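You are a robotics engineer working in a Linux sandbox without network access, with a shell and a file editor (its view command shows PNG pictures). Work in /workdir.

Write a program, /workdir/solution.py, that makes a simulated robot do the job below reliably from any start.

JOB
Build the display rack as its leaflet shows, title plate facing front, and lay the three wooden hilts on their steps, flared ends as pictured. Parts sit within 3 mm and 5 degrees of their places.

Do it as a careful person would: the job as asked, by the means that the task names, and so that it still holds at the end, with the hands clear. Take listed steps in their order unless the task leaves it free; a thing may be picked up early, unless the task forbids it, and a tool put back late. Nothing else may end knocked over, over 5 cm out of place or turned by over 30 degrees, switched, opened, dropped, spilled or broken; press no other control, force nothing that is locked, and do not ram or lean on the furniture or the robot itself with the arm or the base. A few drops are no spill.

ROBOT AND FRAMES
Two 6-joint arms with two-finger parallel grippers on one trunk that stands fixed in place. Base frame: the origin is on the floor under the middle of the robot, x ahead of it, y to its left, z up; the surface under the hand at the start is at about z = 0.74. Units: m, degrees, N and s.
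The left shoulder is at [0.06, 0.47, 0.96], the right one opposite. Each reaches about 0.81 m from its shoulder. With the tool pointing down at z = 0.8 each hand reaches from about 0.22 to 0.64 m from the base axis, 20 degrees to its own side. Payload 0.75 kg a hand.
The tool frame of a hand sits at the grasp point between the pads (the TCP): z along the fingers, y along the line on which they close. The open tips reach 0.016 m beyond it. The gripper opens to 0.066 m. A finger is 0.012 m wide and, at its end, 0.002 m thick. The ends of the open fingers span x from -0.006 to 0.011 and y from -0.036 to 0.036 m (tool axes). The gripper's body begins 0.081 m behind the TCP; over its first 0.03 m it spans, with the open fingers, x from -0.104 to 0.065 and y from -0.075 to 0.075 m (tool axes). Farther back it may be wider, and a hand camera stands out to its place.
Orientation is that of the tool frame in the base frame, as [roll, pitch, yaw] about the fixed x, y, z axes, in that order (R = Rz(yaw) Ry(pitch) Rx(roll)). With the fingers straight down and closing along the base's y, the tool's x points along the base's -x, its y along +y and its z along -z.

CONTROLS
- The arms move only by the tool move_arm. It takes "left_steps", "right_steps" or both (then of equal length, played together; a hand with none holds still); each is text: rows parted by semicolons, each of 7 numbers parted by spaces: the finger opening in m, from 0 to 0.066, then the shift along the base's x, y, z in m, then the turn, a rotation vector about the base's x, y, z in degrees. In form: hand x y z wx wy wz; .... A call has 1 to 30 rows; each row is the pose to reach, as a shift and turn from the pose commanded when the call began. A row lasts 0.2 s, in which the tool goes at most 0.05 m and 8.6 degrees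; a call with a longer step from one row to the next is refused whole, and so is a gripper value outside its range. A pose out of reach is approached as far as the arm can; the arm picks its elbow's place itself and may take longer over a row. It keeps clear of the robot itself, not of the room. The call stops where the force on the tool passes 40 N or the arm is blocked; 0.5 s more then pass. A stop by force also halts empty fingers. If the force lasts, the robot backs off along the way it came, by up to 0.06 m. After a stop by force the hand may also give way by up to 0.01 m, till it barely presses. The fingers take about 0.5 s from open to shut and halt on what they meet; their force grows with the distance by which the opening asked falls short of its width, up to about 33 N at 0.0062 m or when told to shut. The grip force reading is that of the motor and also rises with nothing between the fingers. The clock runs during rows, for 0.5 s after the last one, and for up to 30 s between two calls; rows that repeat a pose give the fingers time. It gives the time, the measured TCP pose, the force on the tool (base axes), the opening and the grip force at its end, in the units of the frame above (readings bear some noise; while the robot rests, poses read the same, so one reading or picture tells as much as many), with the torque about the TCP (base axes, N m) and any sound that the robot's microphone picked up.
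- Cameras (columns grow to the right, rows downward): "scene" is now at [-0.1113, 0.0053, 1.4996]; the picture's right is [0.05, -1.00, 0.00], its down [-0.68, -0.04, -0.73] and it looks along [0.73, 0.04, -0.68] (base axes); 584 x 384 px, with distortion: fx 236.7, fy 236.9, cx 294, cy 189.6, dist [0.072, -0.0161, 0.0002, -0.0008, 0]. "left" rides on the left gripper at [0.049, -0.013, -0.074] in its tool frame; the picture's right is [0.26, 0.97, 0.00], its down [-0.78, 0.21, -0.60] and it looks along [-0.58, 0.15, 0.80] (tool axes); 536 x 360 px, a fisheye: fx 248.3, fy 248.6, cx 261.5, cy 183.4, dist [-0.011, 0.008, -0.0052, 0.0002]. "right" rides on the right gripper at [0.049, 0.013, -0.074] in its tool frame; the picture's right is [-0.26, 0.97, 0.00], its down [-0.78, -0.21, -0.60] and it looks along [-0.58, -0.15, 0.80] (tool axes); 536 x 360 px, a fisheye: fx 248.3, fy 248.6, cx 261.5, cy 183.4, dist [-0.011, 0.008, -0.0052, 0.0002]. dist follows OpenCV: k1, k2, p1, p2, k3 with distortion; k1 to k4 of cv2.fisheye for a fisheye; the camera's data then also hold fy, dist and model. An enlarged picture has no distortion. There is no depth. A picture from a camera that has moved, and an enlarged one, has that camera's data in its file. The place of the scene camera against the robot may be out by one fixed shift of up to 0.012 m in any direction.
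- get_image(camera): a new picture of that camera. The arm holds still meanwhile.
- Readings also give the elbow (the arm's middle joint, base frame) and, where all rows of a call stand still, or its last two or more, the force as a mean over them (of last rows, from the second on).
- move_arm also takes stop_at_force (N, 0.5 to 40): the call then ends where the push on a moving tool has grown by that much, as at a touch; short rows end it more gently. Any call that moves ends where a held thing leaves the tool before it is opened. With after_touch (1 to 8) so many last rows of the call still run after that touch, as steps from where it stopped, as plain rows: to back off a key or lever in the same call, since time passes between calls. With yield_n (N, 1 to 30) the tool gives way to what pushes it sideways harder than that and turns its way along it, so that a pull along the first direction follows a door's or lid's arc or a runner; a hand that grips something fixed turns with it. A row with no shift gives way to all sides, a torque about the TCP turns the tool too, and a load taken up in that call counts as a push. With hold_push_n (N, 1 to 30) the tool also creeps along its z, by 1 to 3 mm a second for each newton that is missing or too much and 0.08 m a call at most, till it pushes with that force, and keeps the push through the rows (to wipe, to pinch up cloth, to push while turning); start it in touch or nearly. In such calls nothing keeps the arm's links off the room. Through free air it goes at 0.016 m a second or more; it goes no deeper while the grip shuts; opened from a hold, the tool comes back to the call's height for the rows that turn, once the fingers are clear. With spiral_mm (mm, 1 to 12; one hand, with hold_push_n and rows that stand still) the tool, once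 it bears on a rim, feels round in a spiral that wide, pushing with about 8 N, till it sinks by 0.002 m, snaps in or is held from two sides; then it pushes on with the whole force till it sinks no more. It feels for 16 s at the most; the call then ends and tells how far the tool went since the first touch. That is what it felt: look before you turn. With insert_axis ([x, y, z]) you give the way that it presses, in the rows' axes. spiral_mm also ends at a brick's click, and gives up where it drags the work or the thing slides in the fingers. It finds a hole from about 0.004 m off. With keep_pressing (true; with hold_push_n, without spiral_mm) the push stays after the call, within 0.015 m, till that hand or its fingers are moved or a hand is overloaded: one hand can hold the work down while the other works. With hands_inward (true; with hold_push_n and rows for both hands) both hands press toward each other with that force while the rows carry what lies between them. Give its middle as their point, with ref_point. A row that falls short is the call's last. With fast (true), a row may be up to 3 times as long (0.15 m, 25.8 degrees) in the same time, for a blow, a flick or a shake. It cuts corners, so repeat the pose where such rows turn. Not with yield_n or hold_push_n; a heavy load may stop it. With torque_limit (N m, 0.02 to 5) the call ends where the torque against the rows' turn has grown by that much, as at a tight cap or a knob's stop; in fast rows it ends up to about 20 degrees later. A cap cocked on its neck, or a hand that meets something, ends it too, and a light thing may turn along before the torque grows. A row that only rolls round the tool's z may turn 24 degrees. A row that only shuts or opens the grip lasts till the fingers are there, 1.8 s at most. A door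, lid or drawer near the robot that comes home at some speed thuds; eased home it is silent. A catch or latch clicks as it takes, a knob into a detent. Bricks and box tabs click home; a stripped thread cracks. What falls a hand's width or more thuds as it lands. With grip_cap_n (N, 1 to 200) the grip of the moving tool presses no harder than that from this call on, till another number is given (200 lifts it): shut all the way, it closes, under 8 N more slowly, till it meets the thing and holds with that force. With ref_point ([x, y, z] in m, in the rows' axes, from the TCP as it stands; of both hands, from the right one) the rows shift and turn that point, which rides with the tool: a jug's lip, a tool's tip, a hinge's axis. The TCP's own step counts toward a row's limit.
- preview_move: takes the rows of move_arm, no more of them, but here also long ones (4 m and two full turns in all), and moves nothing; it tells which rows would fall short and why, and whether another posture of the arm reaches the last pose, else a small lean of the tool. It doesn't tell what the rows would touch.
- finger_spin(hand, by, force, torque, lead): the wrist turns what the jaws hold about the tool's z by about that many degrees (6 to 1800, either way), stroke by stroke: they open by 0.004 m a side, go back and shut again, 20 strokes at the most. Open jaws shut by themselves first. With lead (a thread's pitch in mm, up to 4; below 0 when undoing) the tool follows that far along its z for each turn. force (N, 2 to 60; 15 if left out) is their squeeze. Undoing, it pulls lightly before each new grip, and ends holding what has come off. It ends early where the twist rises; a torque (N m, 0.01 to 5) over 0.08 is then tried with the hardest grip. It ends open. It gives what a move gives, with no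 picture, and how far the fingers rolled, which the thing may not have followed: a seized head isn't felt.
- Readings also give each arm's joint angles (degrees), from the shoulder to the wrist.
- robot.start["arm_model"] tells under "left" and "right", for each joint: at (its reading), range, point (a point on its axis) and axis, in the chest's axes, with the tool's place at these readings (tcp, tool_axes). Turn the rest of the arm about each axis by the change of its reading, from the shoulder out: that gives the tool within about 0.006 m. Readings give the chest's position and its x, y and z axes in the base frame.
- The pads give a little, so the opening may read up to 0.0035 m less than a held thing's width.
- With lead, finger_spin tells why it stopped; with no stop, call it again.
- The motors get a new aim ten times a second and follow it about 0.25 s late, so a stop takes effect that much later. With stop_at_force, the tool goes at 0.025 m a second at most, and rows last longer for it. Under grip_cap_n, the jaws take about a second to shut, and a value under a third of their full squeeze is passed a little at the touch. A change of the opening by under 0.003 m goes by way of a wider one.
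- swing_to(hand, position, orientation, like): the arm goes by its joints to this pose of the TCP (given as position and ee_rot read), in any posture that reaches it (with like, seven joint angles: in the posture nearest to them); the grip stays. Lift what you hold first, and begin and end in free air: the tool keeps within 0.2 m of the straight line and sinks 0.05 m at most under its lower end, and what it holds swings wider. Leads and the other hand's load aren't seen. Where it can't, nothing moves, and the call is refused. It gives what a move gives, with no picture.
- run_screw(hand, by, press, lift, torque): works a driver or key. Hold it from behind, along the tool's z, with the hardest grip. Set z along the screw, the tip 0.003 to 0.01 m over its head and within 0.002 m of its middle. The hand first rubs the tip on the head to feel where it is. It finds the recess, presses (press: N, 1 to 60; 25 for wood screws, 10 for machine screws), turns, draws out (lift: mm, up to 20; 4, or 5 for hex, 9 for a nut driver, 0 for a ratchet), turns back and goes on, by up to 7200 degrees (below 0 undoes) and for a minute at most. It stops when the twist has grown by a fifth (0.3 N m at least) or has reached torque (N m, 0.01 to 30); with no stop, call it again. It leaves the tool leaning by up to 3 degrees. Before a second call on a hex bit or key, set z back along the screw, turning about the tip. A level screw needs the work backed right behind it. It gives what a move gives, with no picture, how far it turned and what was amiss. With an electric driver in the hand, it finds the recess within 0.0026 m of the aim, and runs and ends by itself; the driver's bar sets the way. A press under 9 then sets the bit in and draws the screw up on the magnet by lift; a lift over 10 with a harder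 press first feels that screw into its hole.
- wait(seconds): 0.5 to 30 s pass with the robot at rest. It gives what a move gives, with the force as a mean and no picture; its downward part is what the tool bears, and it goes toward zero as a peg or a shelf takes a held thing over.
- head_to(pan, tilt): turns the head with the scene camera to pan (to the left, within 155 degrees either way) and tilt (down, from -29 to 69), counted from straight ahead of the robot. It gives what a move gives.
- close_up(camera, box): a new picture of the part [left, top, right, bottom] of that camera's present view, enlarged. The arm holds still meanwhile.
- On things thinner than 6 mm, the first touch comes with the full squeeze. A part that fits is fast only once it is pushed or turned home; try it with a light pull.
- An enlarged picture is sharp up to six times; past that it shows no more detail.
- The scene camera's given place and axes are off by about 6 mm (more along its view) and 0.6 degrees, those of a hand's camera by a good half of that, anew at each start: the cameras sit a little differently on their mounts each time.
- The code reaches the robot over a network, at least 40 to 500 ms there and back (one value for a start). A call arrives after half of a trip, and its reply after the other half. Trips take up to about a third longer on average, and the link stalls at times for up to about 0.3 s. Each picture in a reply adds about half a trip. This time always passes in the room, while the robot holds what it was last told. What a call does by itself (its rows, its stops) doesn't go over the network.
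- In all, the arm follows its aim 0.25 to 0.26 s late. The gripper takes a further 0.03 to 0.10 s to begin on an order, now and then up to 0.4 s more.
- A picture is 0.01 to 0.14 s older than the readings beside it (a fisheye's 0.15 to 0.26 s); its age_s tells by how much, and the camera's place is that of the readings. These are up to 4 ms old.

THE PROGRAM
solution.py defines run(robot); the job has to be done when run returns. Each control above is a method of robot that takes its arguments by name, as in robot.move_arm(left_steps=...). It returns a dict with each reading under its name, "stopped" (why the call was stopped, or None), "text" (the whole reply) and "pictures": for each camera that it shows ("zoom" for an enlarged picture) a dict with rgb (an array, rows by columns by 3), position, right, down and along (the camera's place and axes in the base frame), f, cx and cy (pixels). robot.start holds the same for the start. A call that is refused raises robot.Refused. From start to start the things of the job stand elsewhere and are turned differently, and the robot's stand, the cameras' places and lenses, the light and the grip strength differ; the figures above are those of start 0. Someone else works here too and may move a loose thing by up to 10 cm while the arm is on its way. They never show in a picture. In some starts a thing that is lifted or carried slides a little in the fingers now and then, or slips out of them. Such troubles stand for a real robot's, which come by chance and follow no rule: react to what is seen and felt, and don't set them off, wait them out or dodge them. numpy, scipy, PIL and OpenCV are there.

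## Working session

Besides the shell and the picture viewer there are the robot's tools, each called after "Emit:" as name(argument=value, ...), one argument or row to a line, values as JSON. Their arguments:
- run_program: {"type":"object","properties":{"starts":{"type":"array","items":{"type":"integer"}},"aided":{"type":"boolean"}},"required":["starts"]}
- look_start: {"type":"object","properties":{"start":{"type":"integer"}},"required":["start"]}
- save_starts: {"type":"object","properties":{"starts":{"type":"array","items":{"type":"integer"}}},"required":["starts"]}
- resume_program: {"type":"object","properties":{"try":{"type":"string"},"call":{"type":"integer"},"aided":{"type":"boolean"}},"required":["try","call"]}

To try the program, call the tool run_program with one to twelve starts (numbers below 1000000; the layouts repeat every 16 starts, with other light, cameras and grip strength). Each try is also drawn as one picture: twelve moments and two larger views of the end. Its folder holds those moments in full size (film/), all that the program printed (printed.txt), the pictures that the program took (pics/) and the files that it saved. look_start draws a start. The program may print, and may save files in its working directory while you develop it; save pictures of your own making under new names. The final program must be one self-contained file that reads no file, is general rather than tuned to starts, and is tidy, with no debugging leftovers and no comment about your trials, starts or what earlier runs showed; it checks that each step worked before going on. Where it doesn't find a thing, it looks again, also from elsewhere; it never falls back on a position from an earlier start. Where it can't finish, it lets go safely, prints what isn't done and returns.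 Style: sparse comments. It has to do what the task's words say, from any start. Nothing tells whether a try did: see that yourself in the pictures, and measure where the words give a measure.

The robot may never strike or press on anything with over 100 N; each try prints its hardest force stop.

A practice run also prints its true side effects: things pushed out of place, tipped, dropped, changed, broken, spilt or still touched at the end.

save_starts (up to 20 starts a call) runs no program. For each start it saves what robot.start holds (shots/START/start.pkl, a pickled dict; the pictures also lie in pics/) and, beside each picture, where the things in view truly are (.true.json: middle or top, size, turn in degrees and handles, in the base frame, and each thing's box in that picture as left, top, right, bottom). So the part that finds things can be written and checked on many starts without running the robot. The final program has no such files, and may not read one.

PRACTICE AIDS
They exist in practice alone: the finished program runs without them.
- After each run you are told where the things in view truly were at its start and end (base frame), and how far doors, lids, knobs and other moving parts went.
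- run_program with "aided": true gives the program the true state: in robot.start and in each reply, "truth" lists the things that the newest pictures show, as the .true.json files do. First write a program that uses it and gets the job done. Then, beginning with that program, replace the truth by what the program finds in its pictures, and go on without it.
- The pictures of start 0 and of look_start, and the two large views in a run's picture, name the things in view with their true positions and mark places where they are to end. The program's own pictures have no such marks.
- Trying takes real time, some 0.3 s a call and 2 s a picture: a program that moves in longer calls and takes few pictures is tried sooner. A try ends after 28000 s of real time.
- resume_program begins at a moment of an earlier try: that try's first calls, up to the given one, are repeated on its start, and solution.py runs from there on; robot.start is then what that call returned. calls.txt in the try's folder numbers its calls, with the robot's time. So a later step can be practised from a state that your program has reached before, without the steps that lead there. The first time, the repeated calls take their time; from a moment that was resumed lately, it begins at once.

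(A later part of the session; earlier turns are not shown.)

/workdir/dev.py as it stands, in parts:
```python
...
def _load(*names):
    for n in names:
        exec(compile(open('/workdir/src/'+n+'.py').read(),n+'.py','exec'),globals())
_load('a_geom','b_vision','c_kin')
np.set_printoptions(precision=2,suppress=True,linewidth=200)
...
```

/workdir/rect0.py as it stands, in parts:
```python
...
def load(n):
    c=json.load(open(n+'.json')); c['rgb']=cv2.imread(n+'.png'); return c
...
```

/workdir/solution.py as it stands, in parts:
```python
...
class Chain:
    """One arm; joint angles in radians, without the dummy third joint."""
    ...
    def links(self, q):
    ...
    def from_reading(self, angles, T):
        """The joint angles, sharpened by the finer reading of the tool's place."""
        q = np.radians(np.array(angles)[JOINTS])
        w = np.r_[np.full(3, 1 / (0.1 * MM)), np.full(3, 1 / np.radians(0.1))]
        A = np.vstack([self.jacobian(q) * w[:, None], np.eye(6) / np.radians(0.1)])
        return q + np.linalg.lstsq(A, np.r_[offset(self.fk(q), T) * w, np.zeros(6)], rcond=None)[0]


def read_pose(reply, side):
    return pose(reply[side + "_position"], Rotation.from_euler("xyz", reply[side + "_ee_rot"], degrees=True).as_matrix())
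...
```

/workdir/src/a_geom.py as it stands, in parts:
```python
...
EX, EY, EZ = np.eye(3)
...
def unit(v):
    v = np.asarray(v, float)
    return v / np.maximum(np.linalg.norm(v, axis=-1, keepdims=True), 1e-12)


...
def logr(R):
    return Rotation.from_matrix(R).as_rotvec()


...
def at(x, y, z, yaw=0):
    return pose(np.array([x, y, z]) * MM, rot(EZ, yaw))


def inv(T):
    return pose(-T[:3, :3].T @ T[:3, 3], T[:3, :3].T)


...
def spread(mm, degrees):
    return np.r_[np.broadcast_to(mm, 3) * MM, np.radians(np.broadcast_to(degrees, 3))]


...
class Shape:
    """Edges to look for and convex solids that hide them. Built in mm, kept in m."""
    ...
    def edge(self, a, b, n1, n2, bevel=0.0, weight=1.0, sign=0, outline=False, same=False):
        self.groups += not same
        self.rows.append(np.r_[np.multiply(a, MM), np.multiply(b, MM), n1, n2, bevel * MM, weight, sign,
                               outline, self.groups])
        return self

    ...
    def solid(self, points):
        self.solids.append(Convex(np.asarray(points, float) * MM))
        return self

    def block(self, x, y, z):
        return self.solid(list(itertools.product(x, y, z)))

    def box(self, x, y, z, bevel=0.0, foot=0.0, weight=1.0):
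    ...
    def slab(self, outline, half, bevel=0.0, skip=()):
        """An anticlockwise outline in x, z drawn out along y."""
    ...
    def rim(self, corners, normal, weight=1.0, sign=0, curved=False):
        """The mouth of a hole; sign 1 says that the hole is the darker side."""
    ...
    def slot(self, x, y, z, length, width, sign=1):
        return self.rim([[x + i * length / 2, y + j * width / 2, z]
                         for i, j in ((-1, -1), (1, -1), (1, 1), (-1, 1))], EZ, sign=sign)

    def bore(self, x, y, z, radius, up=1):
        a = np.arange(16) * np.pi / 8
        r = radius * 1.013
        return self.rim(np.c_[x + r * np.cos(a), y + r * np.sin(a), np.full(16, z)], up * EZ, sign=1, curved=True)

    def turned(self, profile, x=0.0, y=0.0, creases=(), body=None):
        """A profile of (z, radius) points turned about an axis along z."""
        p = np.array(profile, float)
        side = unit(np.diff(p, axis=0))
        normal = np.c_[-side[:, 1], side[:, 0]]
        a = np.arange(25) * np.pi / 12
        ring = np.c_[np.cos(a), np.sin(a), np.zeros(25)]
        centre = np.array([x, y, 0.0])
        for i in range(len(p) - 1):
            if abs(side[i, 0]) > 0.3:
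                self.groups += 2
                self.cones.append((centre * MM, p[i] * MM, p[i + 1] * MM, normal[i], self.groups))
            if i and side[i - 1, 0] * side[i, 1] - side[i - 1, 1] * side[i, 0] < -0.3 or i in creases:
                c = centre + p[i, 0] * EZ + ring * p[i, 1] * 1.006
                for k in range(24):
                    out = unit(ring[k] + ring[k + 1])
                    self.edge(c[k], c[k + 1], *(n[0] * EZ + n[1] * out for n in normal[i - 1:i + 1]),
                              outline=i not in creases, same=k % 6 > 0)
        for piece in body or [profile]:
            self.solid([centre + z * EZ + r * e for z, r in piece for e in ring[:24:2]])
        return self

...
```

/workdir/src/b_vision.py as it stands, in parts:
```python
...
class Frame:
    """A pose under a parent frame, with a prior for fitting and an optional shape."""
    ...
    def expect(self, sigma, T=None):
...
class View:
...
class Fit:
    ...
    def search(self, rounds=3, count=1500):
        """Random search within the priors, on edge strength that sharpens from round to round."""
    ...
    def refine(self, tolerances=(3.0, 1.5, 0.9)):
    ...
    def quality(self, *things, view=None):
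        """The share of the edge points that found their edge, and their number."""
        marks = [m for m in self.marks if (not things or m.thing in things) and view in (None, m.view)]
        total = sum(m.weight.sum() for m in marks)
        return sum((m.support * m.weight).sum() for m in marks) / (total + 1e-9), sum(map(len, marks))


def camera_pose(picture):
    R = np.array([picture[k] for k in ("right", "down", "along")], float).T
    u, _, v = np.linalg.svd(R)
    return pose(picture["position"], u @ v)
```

View /workdir/tmp/a.png

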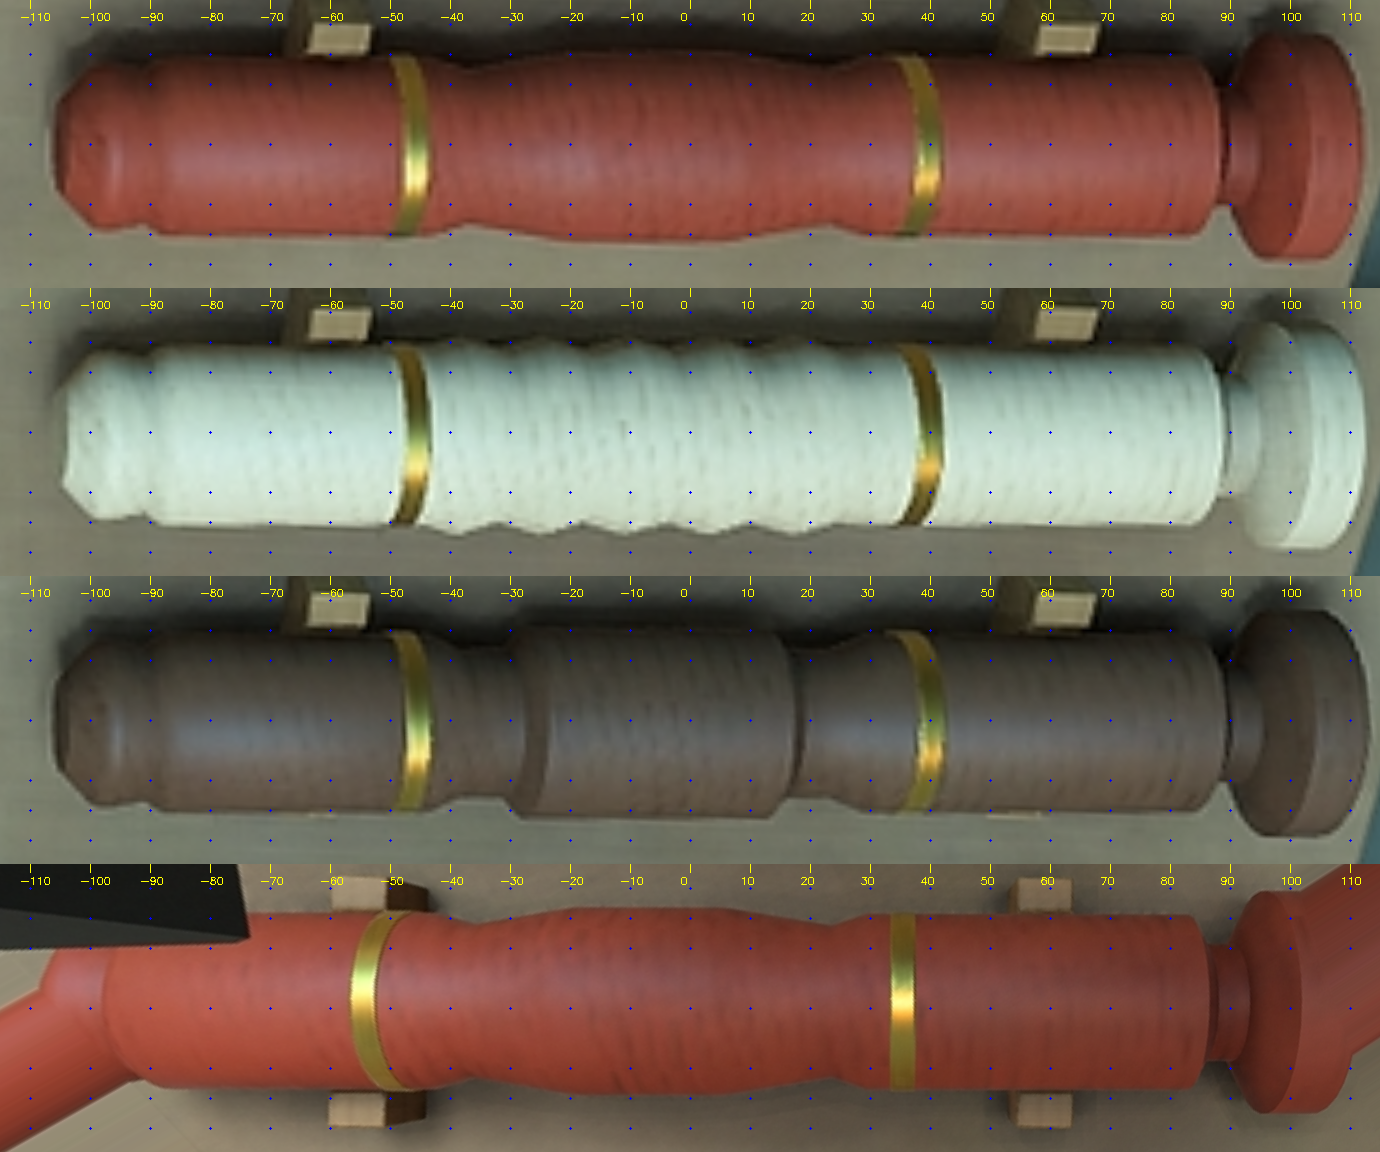

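```bash
cd /workdir; cat > src/d_parts.py <<'E'


# ---------------------------------------------------------------- the kit, in mm from the middle of the plinth's place

TABLE, PLINTH_TOP = -12.0, 19.0
SLOT_X, SLOT_Y, PLATE_X = 12.5, 70.0, -82.5
STEPS = [(-50.0, 30.0), (0.0, 60.0), (50.0, 90.0)]
WINDOW_X, WINDOW_Z, RAIL_HOLE = 47.0, 46.0, 91.0
HILT_REST = 24.5
SIDES = (-1, 1)


def mat_shape():
    s = Shape().box((-177.3, 300), (-425, 419.6), (TABLE, 0), 0.5, weight=0.3)
    for i, j in itertools.product(SIDES, SIDES):
        for x, y in ((106, 120), (67.5, 158.5)):
            s.turned([(0, 7.5), (11, 7.5), (11, 0)], i * x, j * y, creases=(1,))

    def holder(x, y, length, width, height):
        return s.box((x - length / 2, x + length / 2), (y - width / 2, y + width / 2), (0, height), 0.6)

    for x, y in itertools.product((-137.5, -65.5), (210, 275, 340)):
        holder(x, y, 36.5, 25.5, 12).slot(x, y, 12, 21, 10)
    for x in (12.5, 92.5):
        holder(x, 355, 24.7, 24.7, 20.6).bore(x, 355, 20.6, 4.5)
    for y in (215, 285):
        holder(57.5, y, 97.4, 29.2, 15.3)
    for y in (-245, -365):
        holder(112.5, y, 28, 8, 10)
    for x, y, i in itertools.product((-122.5, -47.5, 27.5), (-250, -370), SIDES):
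        s.block((x + i * 11, x + i * 21), (y - 5, y + 5), (0, 13))
    return holder(-152.5, 0, 14.3, 91, 7.5)


def room_shape():
    s = Shape().block((-400, 900), (-1000, 1000), (-200, TABLE))
    s.block((-400, 900), (505, 1000), (TABLE, 70))
    return s.solid([(x, y, z) for x, z in ((148, 0), (250, 330), (330, 0)) for y in (-222, 163)])


def plinth_shape():
    s = Shape(1).box((-97.3, 97.3), (-150, 150), (0, PLINTH_TOP), 1.0)
    for j in SIDES:
        s.slot(SLOT_X, j * SLOT_Y, PLINTH_TOP, 80.6, 12.6)
    return s.slot(PLATE_X, 0, PLINTH_TOP, 4.0, 81.2)


def tenon(s, half, width, depth):
    s.slab([(-half, -depth), (half, -depth), (half, 0), (-half, 0)], width, 0.4, skip=(2,))
    return s.block((-half, half), (-width, width), (-depth, 1))


def upright_shape():
    s = Shape().slab([(-75, 0), (75, 0), (75, 89.8), (25, 89.8), (25, 59.9), (-25, 59.9), (-25, 30), (-75, 30)], 9.5, 0.5)
    for x, z in STEPS:
        s.block((x - 25, 75), (-9.5, 9.5), (0, z)).slot(x, 0, z, 20.5, 9.4)
    for j in SIDES:
        s.rim([[WINDOW_X + i * 12.4, j * 9.5, WINDOW_Z + k * 7.3] for i, k in ((-1, -1), (1, -1), (1, 1), (-1, 1))], j * EY)
    return tenon(s, 40, 6, 15)


def saddle_shape():
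    outline = [(-21, 0), (21, 0), (21, 20.2), (16.4, 20.2), (0, 3.9), (-16.4, 20.2), (-21, 20.2)]
    s = Shape(1).slab(outline, 8, 0.5)
    for i in SIDES:
        s.solid([(i * x, y, z) for x, z in outline[1:5] + [(0, 0)] for y in (-8, 8)])
    return tenon(s, 10, 4.5, 10.3)


def peg_shape():
    p = [(0, 0), (0, 3.6), (20.2, 3.6), (20.2, 10.4), (24.7, 10.4), (29.5, 5.65), (43.4, 5.65), (49, 7.4),
         (58.4, 7.4), (60, 6.5), (60, 0)]
    return Shape(1).turned(p, creases=(4,), body=[p[:3], p[3:6], p[5:7], p[6:]])


def rail_shape():
    s = Shape().box((-116, 116), (-12, 12), (-6.8, 6.8), 0.6, foot=1)
    for i, up in itertools.product(SIDES, SIDES):
        s.bore(i * RAIL_HOLE, 0, up * 6.8, 4.05, up)
    return s


def plate_shape():
    return Shape().box((-1.45, 1.45), (-40, 40), (0, 30), 0.2, foot=1)


def hilt_shape():
    knob = [(-105, 0), (-105, 7), (-99, 14), (-95, 14), (-92, 13), (-88, 15), (-50, 15), (-46, 15), (-43, 15)]
    flare = [(31, 15), (33.5, 15), (37.5, 15), (83, 15), (86, 10), (92, 10), (97, 19), (105, 19), (105, 0)]
    s = Shape().turned(knob, creases=(6, 7)).turned(flare, creases=(1, 2, 3, 6, 7), body=[flare[:5], flare[4:6], flare[5:]])
    return s.turned([(-43, 16), (31, 16)], outline=False)


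# ---------------------------------------------------------------- the gripper, in mm in the tool's axes

WIDEST, TIP = 66.0, np.array([3.0, 0, 16.0])


def finger_shape(side):
    def face(x, z, back=0.0):
        return np.array([x, side * (0.1012 * (16 - z) - 0.22 + back), z])

    inner, s = unit([0, -side, -0.1]), Shape(1)
    a, b, c = face(7.9, 16), face(-1.8, 16), face(1.9, -1.55)
    s.edge(b, face(-25.5, -50.4), inner, unit([-1, 0, 0.28])).edge(a, b, inner, EZ)
    s.edge(face(7.9, 16, 2), [14.4, side * 15.5, -15.4], unit([1, 0, 0.2]), unit([0, side, 0.45]))
    s.edge(c, face(-17, -54.4), inner, unit([1, 0, -0.3]), -1, 0.6, 1)
    s.edge(c, face(6.8, -26), inner, unit([-1, 0, -0.2]), -1, 0.6)
    blade = ((7.9, 16, 2), (-1.8, 16, 2), (18, -34, 20), (-20, -34, 20))
    root = ((18, -34, 20), (-20, -34, 20), (27, -45, 19), (-28, -48, 19), (27, -58, 18), (-28, -58, 18),
            (18, -72, 17), (-21, -72, 17))
    for piece in (blade, root):
        s.solid([face(x, z, k * back) for x, z, back in piece for k in (0, 1)])
    return s


def palm_shape(side):
    s = Shape().block((-26, 26), (-75, 75), (-102, -70)).block((-42, 30), (-25, 25), (-175, -80))
    s.solid([(x, y - side * 13, z) for x, z in ((26, -76), (49, -71), (63, -84), (49, -97), (26, -92)) for y in (-12, 12)])
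    return s.solid([(x, y, z) for x, z in ((-41, -110), (-74, -106), (-111, -92), (-121, -117), (-84, -139), (-41, -136))
                    for y in (-25, 25)])


def nominal_mount(side):
    return camera_pose(dict(position=[0.0485, -0.013 * side, -0.0742], right=[0.26 * side, 0.966, 0],
                            down=[-0.775, 0.207 * side, -0.6], along=[-0.58, 0.153 * side, 0.8]))
E
python3 - <<'E'
import re
p='/workdir/src/a_geom.py'; s=open(p).read()
s=s.replace("def turned(self, profile, x=0.0, y=0.0, creases=(), body=None):","def turned(self, profile, x=0.0, y=0.0, creases=(), body=None, outline=True):")
s=s.replace("        for i in range(len(p) - 1):\n            if abs(side[i, 0]) > 0.3:","        for i in range(len(p) - 1) if outline else ():\n            if abs(side[i, 0]) > 0.3:")
open(p,'w').write(s)
p='/workdir/dev.py'; s=open(p).read()
s=s.replace("_load('a_geom','b_vision','c_kin')","_load(*sorted(os.path.basename(f)[:-3] for f in glob.glob('/workdir/src/*.py')))")
open(p,'w').write(s)
E
cat > tmp/g.py <<'E'
from dev import *
FS={s:finger_shape(s) for s in SIDES}; out={1:[],-1:[]}
for s in range(16):
    st=pickle.load(open(f'shots/{s}/start.pkl','rb'))
    for h,sg in (('left',1),('right',-1)):
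        cam=Frame(nominal_mount(sg)).expect(spread([3,3,5],0.6)); w=st[h+'_grip_width']*1000
        th=[Frame(at(0,k*w/2,0),None,FS[k]) for k in SIDES]
        F=Fit([View(st['pictures'][h],cam)],th,th,[cam]).search().refine()
        D=cam.T@inv(cam.mean); d=np.r_[(cam.T-cam.mean)[:3,3]*1000,np.degrees(logr(D[:3,:3]))]
        out[sg].append(d); print(s,h,d,np.array(F.quality()),np.sqrt(np.diag(cam.cov))/spread(1,1))
for sg in out: print(np.median(out[sg],0),np.std(out[sg],0))
E
./py tmp/g.py
```

```text
0 left [ 2.83 -1.86 -4.09 -0.06  0.1  -0.04] [  0.85 179.  ] [0.47 0.44 0.27 0.26 0.26 0.11]
0 right [ 1.94  1.27  1.45  0.01 -0.07 -0.03] [  0.94 190.  ] [0.45 0.41 0.25 0.25 0.25 0.11]
1 left [ 0.18 -0.02  0.09 -0.24  0.1   0.39] [  0.91 191.  ] [0.44 0.4  0.25 0.25 0.25 0.11]
1 right [-2.28 -0.65  3.14 -0.06 -0.01 -0.38] [  0.91 199.  ] [0.42 0.37 0.24 0.24 0.24 0.1 ]
2 left [-0.86  2.11 -0.91 -0.36 -0.12  0.16] [  0.89 190.  ] [0.44 0.4  0.24 0.25 0.25 0.11]
2 right [-0.1   1.59  3.06  0.01  0.11  0.04] [  0.93 193.  ] [0.43 0.39 0.25 0.25 0.25 0.11]
3 left [-2.61 -0.71  8.16  0.18 -0.02  0.08] [  0.88 207.  ] [0.42 0.35 0.23 0.24 0.25 0.1 ]
3 right [ 1.83 -1.8  -2.47 -0.   -0.17  0.06] [  0.92 186.  ] [0.46 0.42 0.25 0.25 0.25 0.11]
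4 left [-1.26  1.64  2.03 -0.27  0.03  0.37] [  0.9 195. ] [0.43 0.38 0.24 0.25 0.25 0.11]
4 right [ 1.24  1.03 -2.75 -0.09 -0.09 -0.  ] [  0.94 183.  ] [0.45 0.42 0.26 0.25 0.25 0.11]
5 left [-7.62  3.91  8.92 -0.33 -0.21 -0.04] [  0.84 218.  ] [0.39 0.32 0.2  0.23 0.24 0.1 ]
5 right [-1.45 -0.94  7.24  0.29 -0.11 -0.29] [  0.93 204.  ] [0.42 0.36 0.23 0.24 0.25 0.11]
6 left [ 1.06 -0.55  3.73 -0.27  0.32 -0.08] [  0.88 197.  ] [0.45 0.39 0.25 0.25 0.26 0.11]
6 right [-0.94  0.32  4.91 -0.08 -0.12  0.05] [  0.87 200.  ] [0.42 0.37 0.24 0.24 0.25 0.11]
7 left [-3.75  2.22  0.58 -0.01 -0.19  0.1 ] [  0.86 194.  ] [0.42 0.38 0.24 0.24 0.24 0.1 ]
7 right [ 0.34 -1.29  1.21  0.07 -0.31 -0.04] [  0.93 191.  ] [0.44 0.4  0.24 0.25 0.25 0.11]
8 left [ 1.87 -0.39  0.23 -0.07 -0.29 -0.26] [  0.87 189.  ] [0.46 0.41 0.25 0.26 0.26 0.11]
8 right [ 3.8   3.04 -5.44 -0.07 -0.06 -0.35] [  0.9 177. ] [0.47 0.46 0.28 0.26 0.25 0.11]
9 left [-0.41 -6.31 -0.34 -0.02 -0.43  0.12] [  0.83 186.  ] [0.44 0.42 0.29 0.26 0.25 0.11]
9 right [ 1.66 -2.09 -0.56 -0.   -0.21 -0.2 ] [  0.9 188. ] [0.46 0.41 0.25 0.25 0.25 0.11]
10 left [ 1.58  3.71  1.55 -0.45  0.04 -0.  ] [  0.85 191.  ] [0.46 0.4  0.24 0.25 0.26 0.11]
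10 right [ 5.03  3.08 -0.93  0.04 -0.06 -0.32] [  0.91 183.  ] [0.48 0.44 0.28 0.26 0.26 0.12]
11 left [-3.31  3.88  2.39  0.08 -0.09 -0.1 ] [  0.88 198.  ] [0.42 0.37 0.23 0.24 0.25 0.1 ]
11 right [ 1.09  0.68 -1.23 -0.27 -0.1   0.15] [  0.88 188.  ] [0.45 0.42 0.26 0.26 0.25 0.11]
12 left [-1.09 -0.4   4.34 -0.3  -0.04 -0.02] [  0.89 200.  ] [0.43 0.38 0.24 0.25 0.25 0.11]
12 right [ 2.05 -1.11  3.48 -0.28 -0.28  0.04] [  0.92 194.  ] [0.45 0.39 0.24 0.25 0.26 0.11]
13 left [ 0.79  0.31  0.38 -0.25 -0.12 -0.08] [  0.92 191.  ] [0.45 0.41 0.25 0.25 0.25 0.11]
13 right [-2.07 -0.92  1.53 -0.05  0.11  0.05] [  0.93 194.  ] [0.42 0.38 0.24 0.24 0.24 0.1 ]
14 left [-2.32 -3.14 -0.03 -0.18  0.25 -0.18] [  0.89 191.  ] [0.42 0.4  0.27 0.25 0.24 0.11]
14 right [ 3.1  -1.46 -3.5   0.09  0.08 -0.03] [  0.92 180.  ] [0.47 0.44 0.26 0.26 0.26 0.11]
15 left [-0.9   3.25  3.5  -0.2  -0.01  0.22] [  0.86 199.  ] [0.44 0.38 0.24 0.24 0.25 0.11]
15 right [ 2.09 -0.49 -0.42  0.12 -0.15 -0.47] [  0.92 188.  ] [0.46 0.42 0.25 0.26 0.25 0.11]
[-0.88  0.14  1.07 -0.22 -0.03 -0.01] [2.5  2.71 3.2  0.17 0.18 0.18]
[ 1.45 -0.57  0.4  -0.   -0.1  -0.03] [2.01 1.57 3.23 0.13 0.12 0.19]
```

```bash
cd /workdir; cat > tmp/g.py <<'E'
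from dev import *
data=pickle.load(open('calib.pkl','rb'))
s=pickle.load(open('shots/0/start.pkl','rb'))
ch={h:Chain(s['arm_model'][h],[0,0,0.96]) for h in ('left','right')}
def grav(c,q):
    T,ax,pt=c.links(q); el,wr=pt[2],pt[3]
    ms=[(0.8,(pt[0]+el)/2+0.1*(el-pt[0]),1),(0.55,el*0.4+wr*0.6,2),(0.75,wr+T[:3,2]*0.08-T[:3,0]*0.01,5)]
    return np.array([sum(np.cross(p-pt[j],[0,0,-9.81*m])@ax[j] for m,p,l in ms if l>=j) for j in range(6)])
for start,seq in data.items():
  for h,sq in seq.items():
    c=ch[h]; X=[];Y=[];G=[];S=[]; prev=None
    for e in sq:
        T,ax,pt=c.links(e['q']); tau=np.cross(ax,T[:3,3]-pt)@np.array(e['F'])+ax@np.array(e['M'])
        d=np.degrees(e['cmd']-prev) if prev is not None else np.zeros(6); prev=e['cmd']
        X.append(tau);Y.append(np.degrees(e['q']-e['cmd']));G.append(grav(c,e['q']));S.append(np.where(np.abs(d)>2,np.sign(d),0))
    X,Y,G,S=map(np.array,(X,Y,G,S)); print(start,h,len(X))
    for j in range(6):
        A=np.c_[X[:,j],G[:,j],np.ones(len(X))]; k=np.linalg.lstsq(A.T@A+1e-4*np.eye(3),A.T@Y[:,j],rcond=None)[0]
        m=S[:,j]!=0; B=np.c_[S[m,j],G[m,j],np.ones(m.sum())]; k2=np.linalg.lstsq(B.T@B+1e-3*np.eye(3),B.T@Y[m,j],rcond=None)[0]
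        print('  ',j,'tau,g,1',k,'res %.3f'%np.std(A@k-Y[:,j]),'| sign,g,1',k2,'res %.3f'%np.std(B@k2-Y[m,j]),m.sum(),'g range',np.array([G[:,j].min(),G[:,j].max()]))
E
./py tmp/g.py; sed -n '/^def body/,$p' runs/008_start1/solution.py | head -60; tail -30 runs/008_start1/printed.txt | cut -c1-200
```

```text
0 left 50
   0 tau,g,1 [ 0.31  0.   -0.02] res 0.329 | sign,g,1 [-0.2   0.   -0.06] res 0.266 17 g range [0. 0.]
   1 tau,g,1 [0.27 0.06 0.51] res 0.496 | sign,g,1 [-0.69  0.2  -0.14] res 0.299 14 g range [1.41 7.65]
   2 tau,g,1 [ 0.28  0.71 -1.7 ] res 0.280 | sign,g,1 [-0.47  1.39 -3.7 ] res 0.373 19 g range [2.77 3.24]
   3 tau,g,1 [0.24 0.49 0.  ] res 0.271 | sign,g,1 [-0.09 -0.67 -0.03] res 0.227 14 g range [-0.15  0.11]
   4 tau,g,1 [-0.03  0.27  0.02] res 0.238 | sign,g,1 [-0.16 -0.49  0.13] res 0.255 16 g range [0.   0.31]
   5 tau,g,1 [ 2.34 -2.55 -0.04] res 0.426 | sign,g,1 [-0.36 -2.14 -0.03] res 0.321 18 g range [-0.04  0.05]
0 right 47
   0 tau,g,1 [0.25 0.   0.09] res 0.267 | sign,g,1 [-0.19  0.    0.12] res 0.174 16 g range [0. 0.]
   1 tau,g,1 [ 0.15 -0.08  0.84] res 0.465 | sign,g,1 [-0.48  0.01  0.67] res 0.195 17 g range [1.47 8.14]
   2 tau,g,1 [ 0.28  0.34 -0.41] res 0.248 | sign,g,1 [-0.56  0.74 -1.47] res 0.396 18 g range [2.49 3.3 ]
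   3 tau,g,1 [ 0.31  1.15 -0.07] res 0.196 | sign,g,1 [-0.09  1.12 -0.13] res 0.184 16 g range [-0.09  0.42]
   4 tau,g,1 [-0.05  1.11 -0.06] res 0.278 | sign,g,1 [-0.36 -1.58  0.15] res 0.209 16 g range [-0.03  0.3 ]
   5 tau,g,1 [ 3.16 -2.16  0.06] res 0.274 | sign,g,1 [-0.39 -2.9   0.08] res 0.205 18 g range [-0.03  0.05]
20 left 50
   0 tau,g,1 [ 0.48  0.   -0.12] res 0.247 | sign,g,1 [-0.21  0.    0.02] res 0.216 18 g range [0. 0.]
   1 tau,g,1 [ 0.45 -0.04  0.83] res 0.335 | sign,g,1 [-0.54  0.18 -0.24] res 0.156 14 g range [1.42 6.62]
   2 tau,g,1 [ 0.23  0.54 -1.05] res 0.279 | sign,g,1 [-0.44  0.18  0.2 ] res 0.230 13 g range [2.84 3.26]
   3 tau,g,1 [0.15 0.98 0.  ] res 0.311 | sign,g,1 [-0.25  0.16  0.05] res 0.269 16 g range [-0.17  0.4 ]
   4 tau,g,1 [ 0.02  1.32 -0.18] res 0.301 | sign,g,1 [-0.08  0.77 -0.15] res 0.235 15 g range [-0.14  0.32]
   5 tau,g,1 [ 2.61 -4.58 -0.16] res 0.368 | sign,g,1 [-0.32  0.41 -0.09] res 0.405 17 g range [-0.04  0.05]
20 right 48
   0 tau,g,1 [0.24 0.   0.11] res 0.307 | sign,g,1 [-0.32  0.    0.07] res 0.197 19 g range [0. 0.]
   1 tau,g,1 [0.3  0.09 0.36] res 0.519 | sign,g,1 [-0.7   0.27 -0.66] res 0.297 15 g range [1.37 7.42]
   2 tau,g,1 [ 0.2   0.16 -0.06] res 0.347 | sign,g,1 [-0.27  1.06 -2.53] res 0.323 18 g range [2.56 3.24]
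   3 tau,g,1 [ 0.32  1.71 -0.05] res 0.266 | sign,g,1 [-0.04  1.08 -0.04] res 0.262 14 g range [-0.15  0.24]
   4 tau,g,1 [-0.04  1.   -0.02] res 0.270 | sign,g,1 [-0.05  1.58 -0.05] res 0.329 16 g range [-0.09  0.21]
   5 tau,g,1 [2.67 6.87 0.08] res 0.350 | sign,g,1 [-0.31  0.47  0.08] res 0.285 19 g range [-0.05  0.05]
left [0.5  0.3  0.95] err mm [-3.  -2.4 -3.9] deg [ 0.1  0.7 -0.2] [27.0, 9.5, 0.0, 105.3, -20.0, 40.4, 39.2] [-0.4, -1.2, 2.4] 1.8 None
right [ 0.35 -0.4   0.9 ] err mm [-2.1  1.6 -5.7] deg [-0.3  1.  -0.1] [13.9, -1.5, 0.0, 125.5, 0.0, 57.2, 13.9] [5.7, 2.5, -0.9] 4.1 None
```

```bash
cd /workdir; sed -n '/^def run/,$p' runs/008_start1/solution.py | head -60; cat > tmp/g.py <<'E'
from dev import *
L=pickle.load(open('runs/008_start1/log.pkl','rb'))
s=pickle.load(open('shots/1/start.pkl','rb')); c=Chain(s['arm_model']['left'],[0,0,0.96]); p0=None
for n,k,o in L[:48]:
    if not isinstance(o,dict) or 'left_position' not in o: continue
    T=read_pose(o,'left'); q=c.from_reading(o['left_joint angles'],T)
    if p0 is None: p0=T[:3,3]; q0=q
    print(n,str(k.get('left_steps','')).split(';')[-1][:46],(T[:3,3]-p0)*1000,np.degrees(q-q0),o.get('left_mean force',o['left_contact_force']),o['time'])
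E
./py tmp/g.py
```

```text
def run(robot):
    robot=Wrap(robot); s=robot.start
    ch={h:Chain(s['arm_model'][h],[0,0,0.96]) for h in ('left','right')}
    cmd={}; home={'left':pose([0.5,0.3,0.95],toolR(0,30)),'right':pose([0.35,-0.4,0.9],toolR(0,0))}
    for h in ch:
        r=swing(robot,h,home[h][:3,3],home[h][:3,:3]); cmd[h]=ch[h].ik(home[h],np.radians([0,0,90,0,90,0]))
    def go(dq,n=1,tag=''):
        k={}
        for h in ch:
            T0=ch[h].fk(cmd[h]); cmd[h]=cmd[h]+np.radians(dq); T=ch[h].fk(cmd[h])
            row=np.r_[0.066,T[:3,3]-T0[:3,3],np.degrees(logr(T[:3,:3]@T0[:3,:3].T))]
            k[h+'_steps']=";".join([" ".join("%.6f"%x for x in row)]*n)
        r=robot.move_arm(**k); rec(r,tag)
    def rec(r,tag):
        for h in ch: LOG.append(('rec',h,(tag,r['time'],cmd[h].copy(),ch[h].from_reading(r[h+'_joint angles'],read_pose(r,h)),r[h+'_contact_force'])))
    for i in range(3): rec(robot.wait(seconds=1),'w')
    for d,n in ((0.15,12),(-0.15,16),(0.15,14)):
        for i in range(n): go(np.full(6,d),1,'s')
        for i in range(2): rec(robot.wait(seconds=1),'w')
    for d in (-2,1.2,0.3,0.1,-1.2,-0.1,-0.3,1.8):
        go(np.full(6,d),1,'b')
        for i in range(2): rec(robot.wait(seconds=0.5),'w')
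    save()
swing_to  [0. 0. 0.] [0. 0. 0. 0. 0. 0.] [-0.4, -1.2, 2.4] 1.8
swing_to  [ 0.1  0.2 -0.6] [-0.03  0.06  0.03 -0.02 -0.06  0.  ] [0.6, -0.7, 2.8] 4.1
wait  [ 0.   0.4 -0.9] [-0.05  0.06  0.08 -0.03 -0.1   0.  ] [0.13, -0.41, 2.35] 5.7
wait  [-0.2  0.7 -1.4] [-0.06  0.09  0.13 -0.07 -0.08  0.02] [-0.04, -0.24, 2.41] 7.2
wait  [-0.3  0.9 -1.7] [-0.07  0.1   0.17 -0.07 -0.09  0.02] [-0.26, -0.33, 2.3] 8.8
move_arm 0.066000 -0.001706 -0.000718 -0.002482 0.02023 [-0.3  1.2 -2.7] [-0.1   0.21  0.19 -0.1  -0.09 -0.01] [-0.6, 0.2, 2.0] 9.7
move_arm 0.066000 -0.001721 -0.000706 -0.002469 0.02284 [-1.6  0.8 -4.6] [-0.07  0.32  0.28  0.3   0.02  0.01] [-0.8, -0.1, 1.4] 10.6
move_arm 0.066000 -0.001735 -0.000694 -0.002456 0.02546 [-3.2  1.4 -7.7] [-0.06  0.49  0.53  0.37  0.11  0.18] [-1.1, 0.5, 2.8] 11.4
move_arm 0.066000 -0.001749 -0.000682 -0.002443 0.02808 [-4.5  1.4 -9.4] [-0.07  0.58  0.61  0.75  0.29  0.32] [0.0, 0.6, 1.9] 12.1
move_arm 0.066000 -0.001764 -0.000670 -0.002429 0.03070 [ -6.4   2.2 -13.7] [-0.04  0.92  0.8   0.82  0.58  0.41] [-1.3, 1.5, 0.5] 12.9
move_arm 0.066000 -0.001778 -0.000658 -0.002416 0.03332 [ -7.9   2.  -15.6] [0.13 0.93 1.17 0.52 0.4  0.93] [1.0, -0.3, 1.8] 13.7
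move_arm 0.066000 -0.001792 -0.000645 -0.002403 0.03595 [-10.7   1.5 -18.8] [0.34 1.18 1.22 0.8  1.   0.9 ] [-1.1, 1.6, 1.6] 14.4
move_arm 0.066000 -0.001805 -0.000633 -0.002389 0.03857 [-11.    0.9 -19.7] [0.36 1.23 1.32 0.94 0.81 1.11] [-1.2, 1.8, 1.9] 15.3
move_arm 0.066000 -0.001819 -0.000621 -0.002376 0.04119 [-13.3   0.3 -22.6] [0.54 1.49 1.34 1.2  1.29 1.12] [-1.1, 0.5, 1.7] 16.1
move_arm 0.066000 -0.001832 -0.000608 -0.002362 0.04382 [-14.5   0.1 -24.3] [0.56 1.48 1.69 1.33 0.98 1.12] [0.1, 0.9, 2.0] 16.9
move_arm 0.066000 -0.001846 -0.000596 -0.002348 0.04645 [-17.4  -1.7 -27.2] [1.01 1.76 1.71 1.27 1.54 1.67] [-0.7, 2.9, 1.8] 17.6
move_arm 0.066000 -0.001859 -0.000583 -0.002335 0.04907 [-19.2  -2.  -28.7] [1.03 1.84 1.73 1.82 1.87 1.71] [-2.5, 0.5, 1.3] 18.5
wait  [-19.4  -2.1 -29.1] [1.05 1.88 1.75 1.84 1.87 1.72] [-0.77, 0.79, 1.86] 20.0
```

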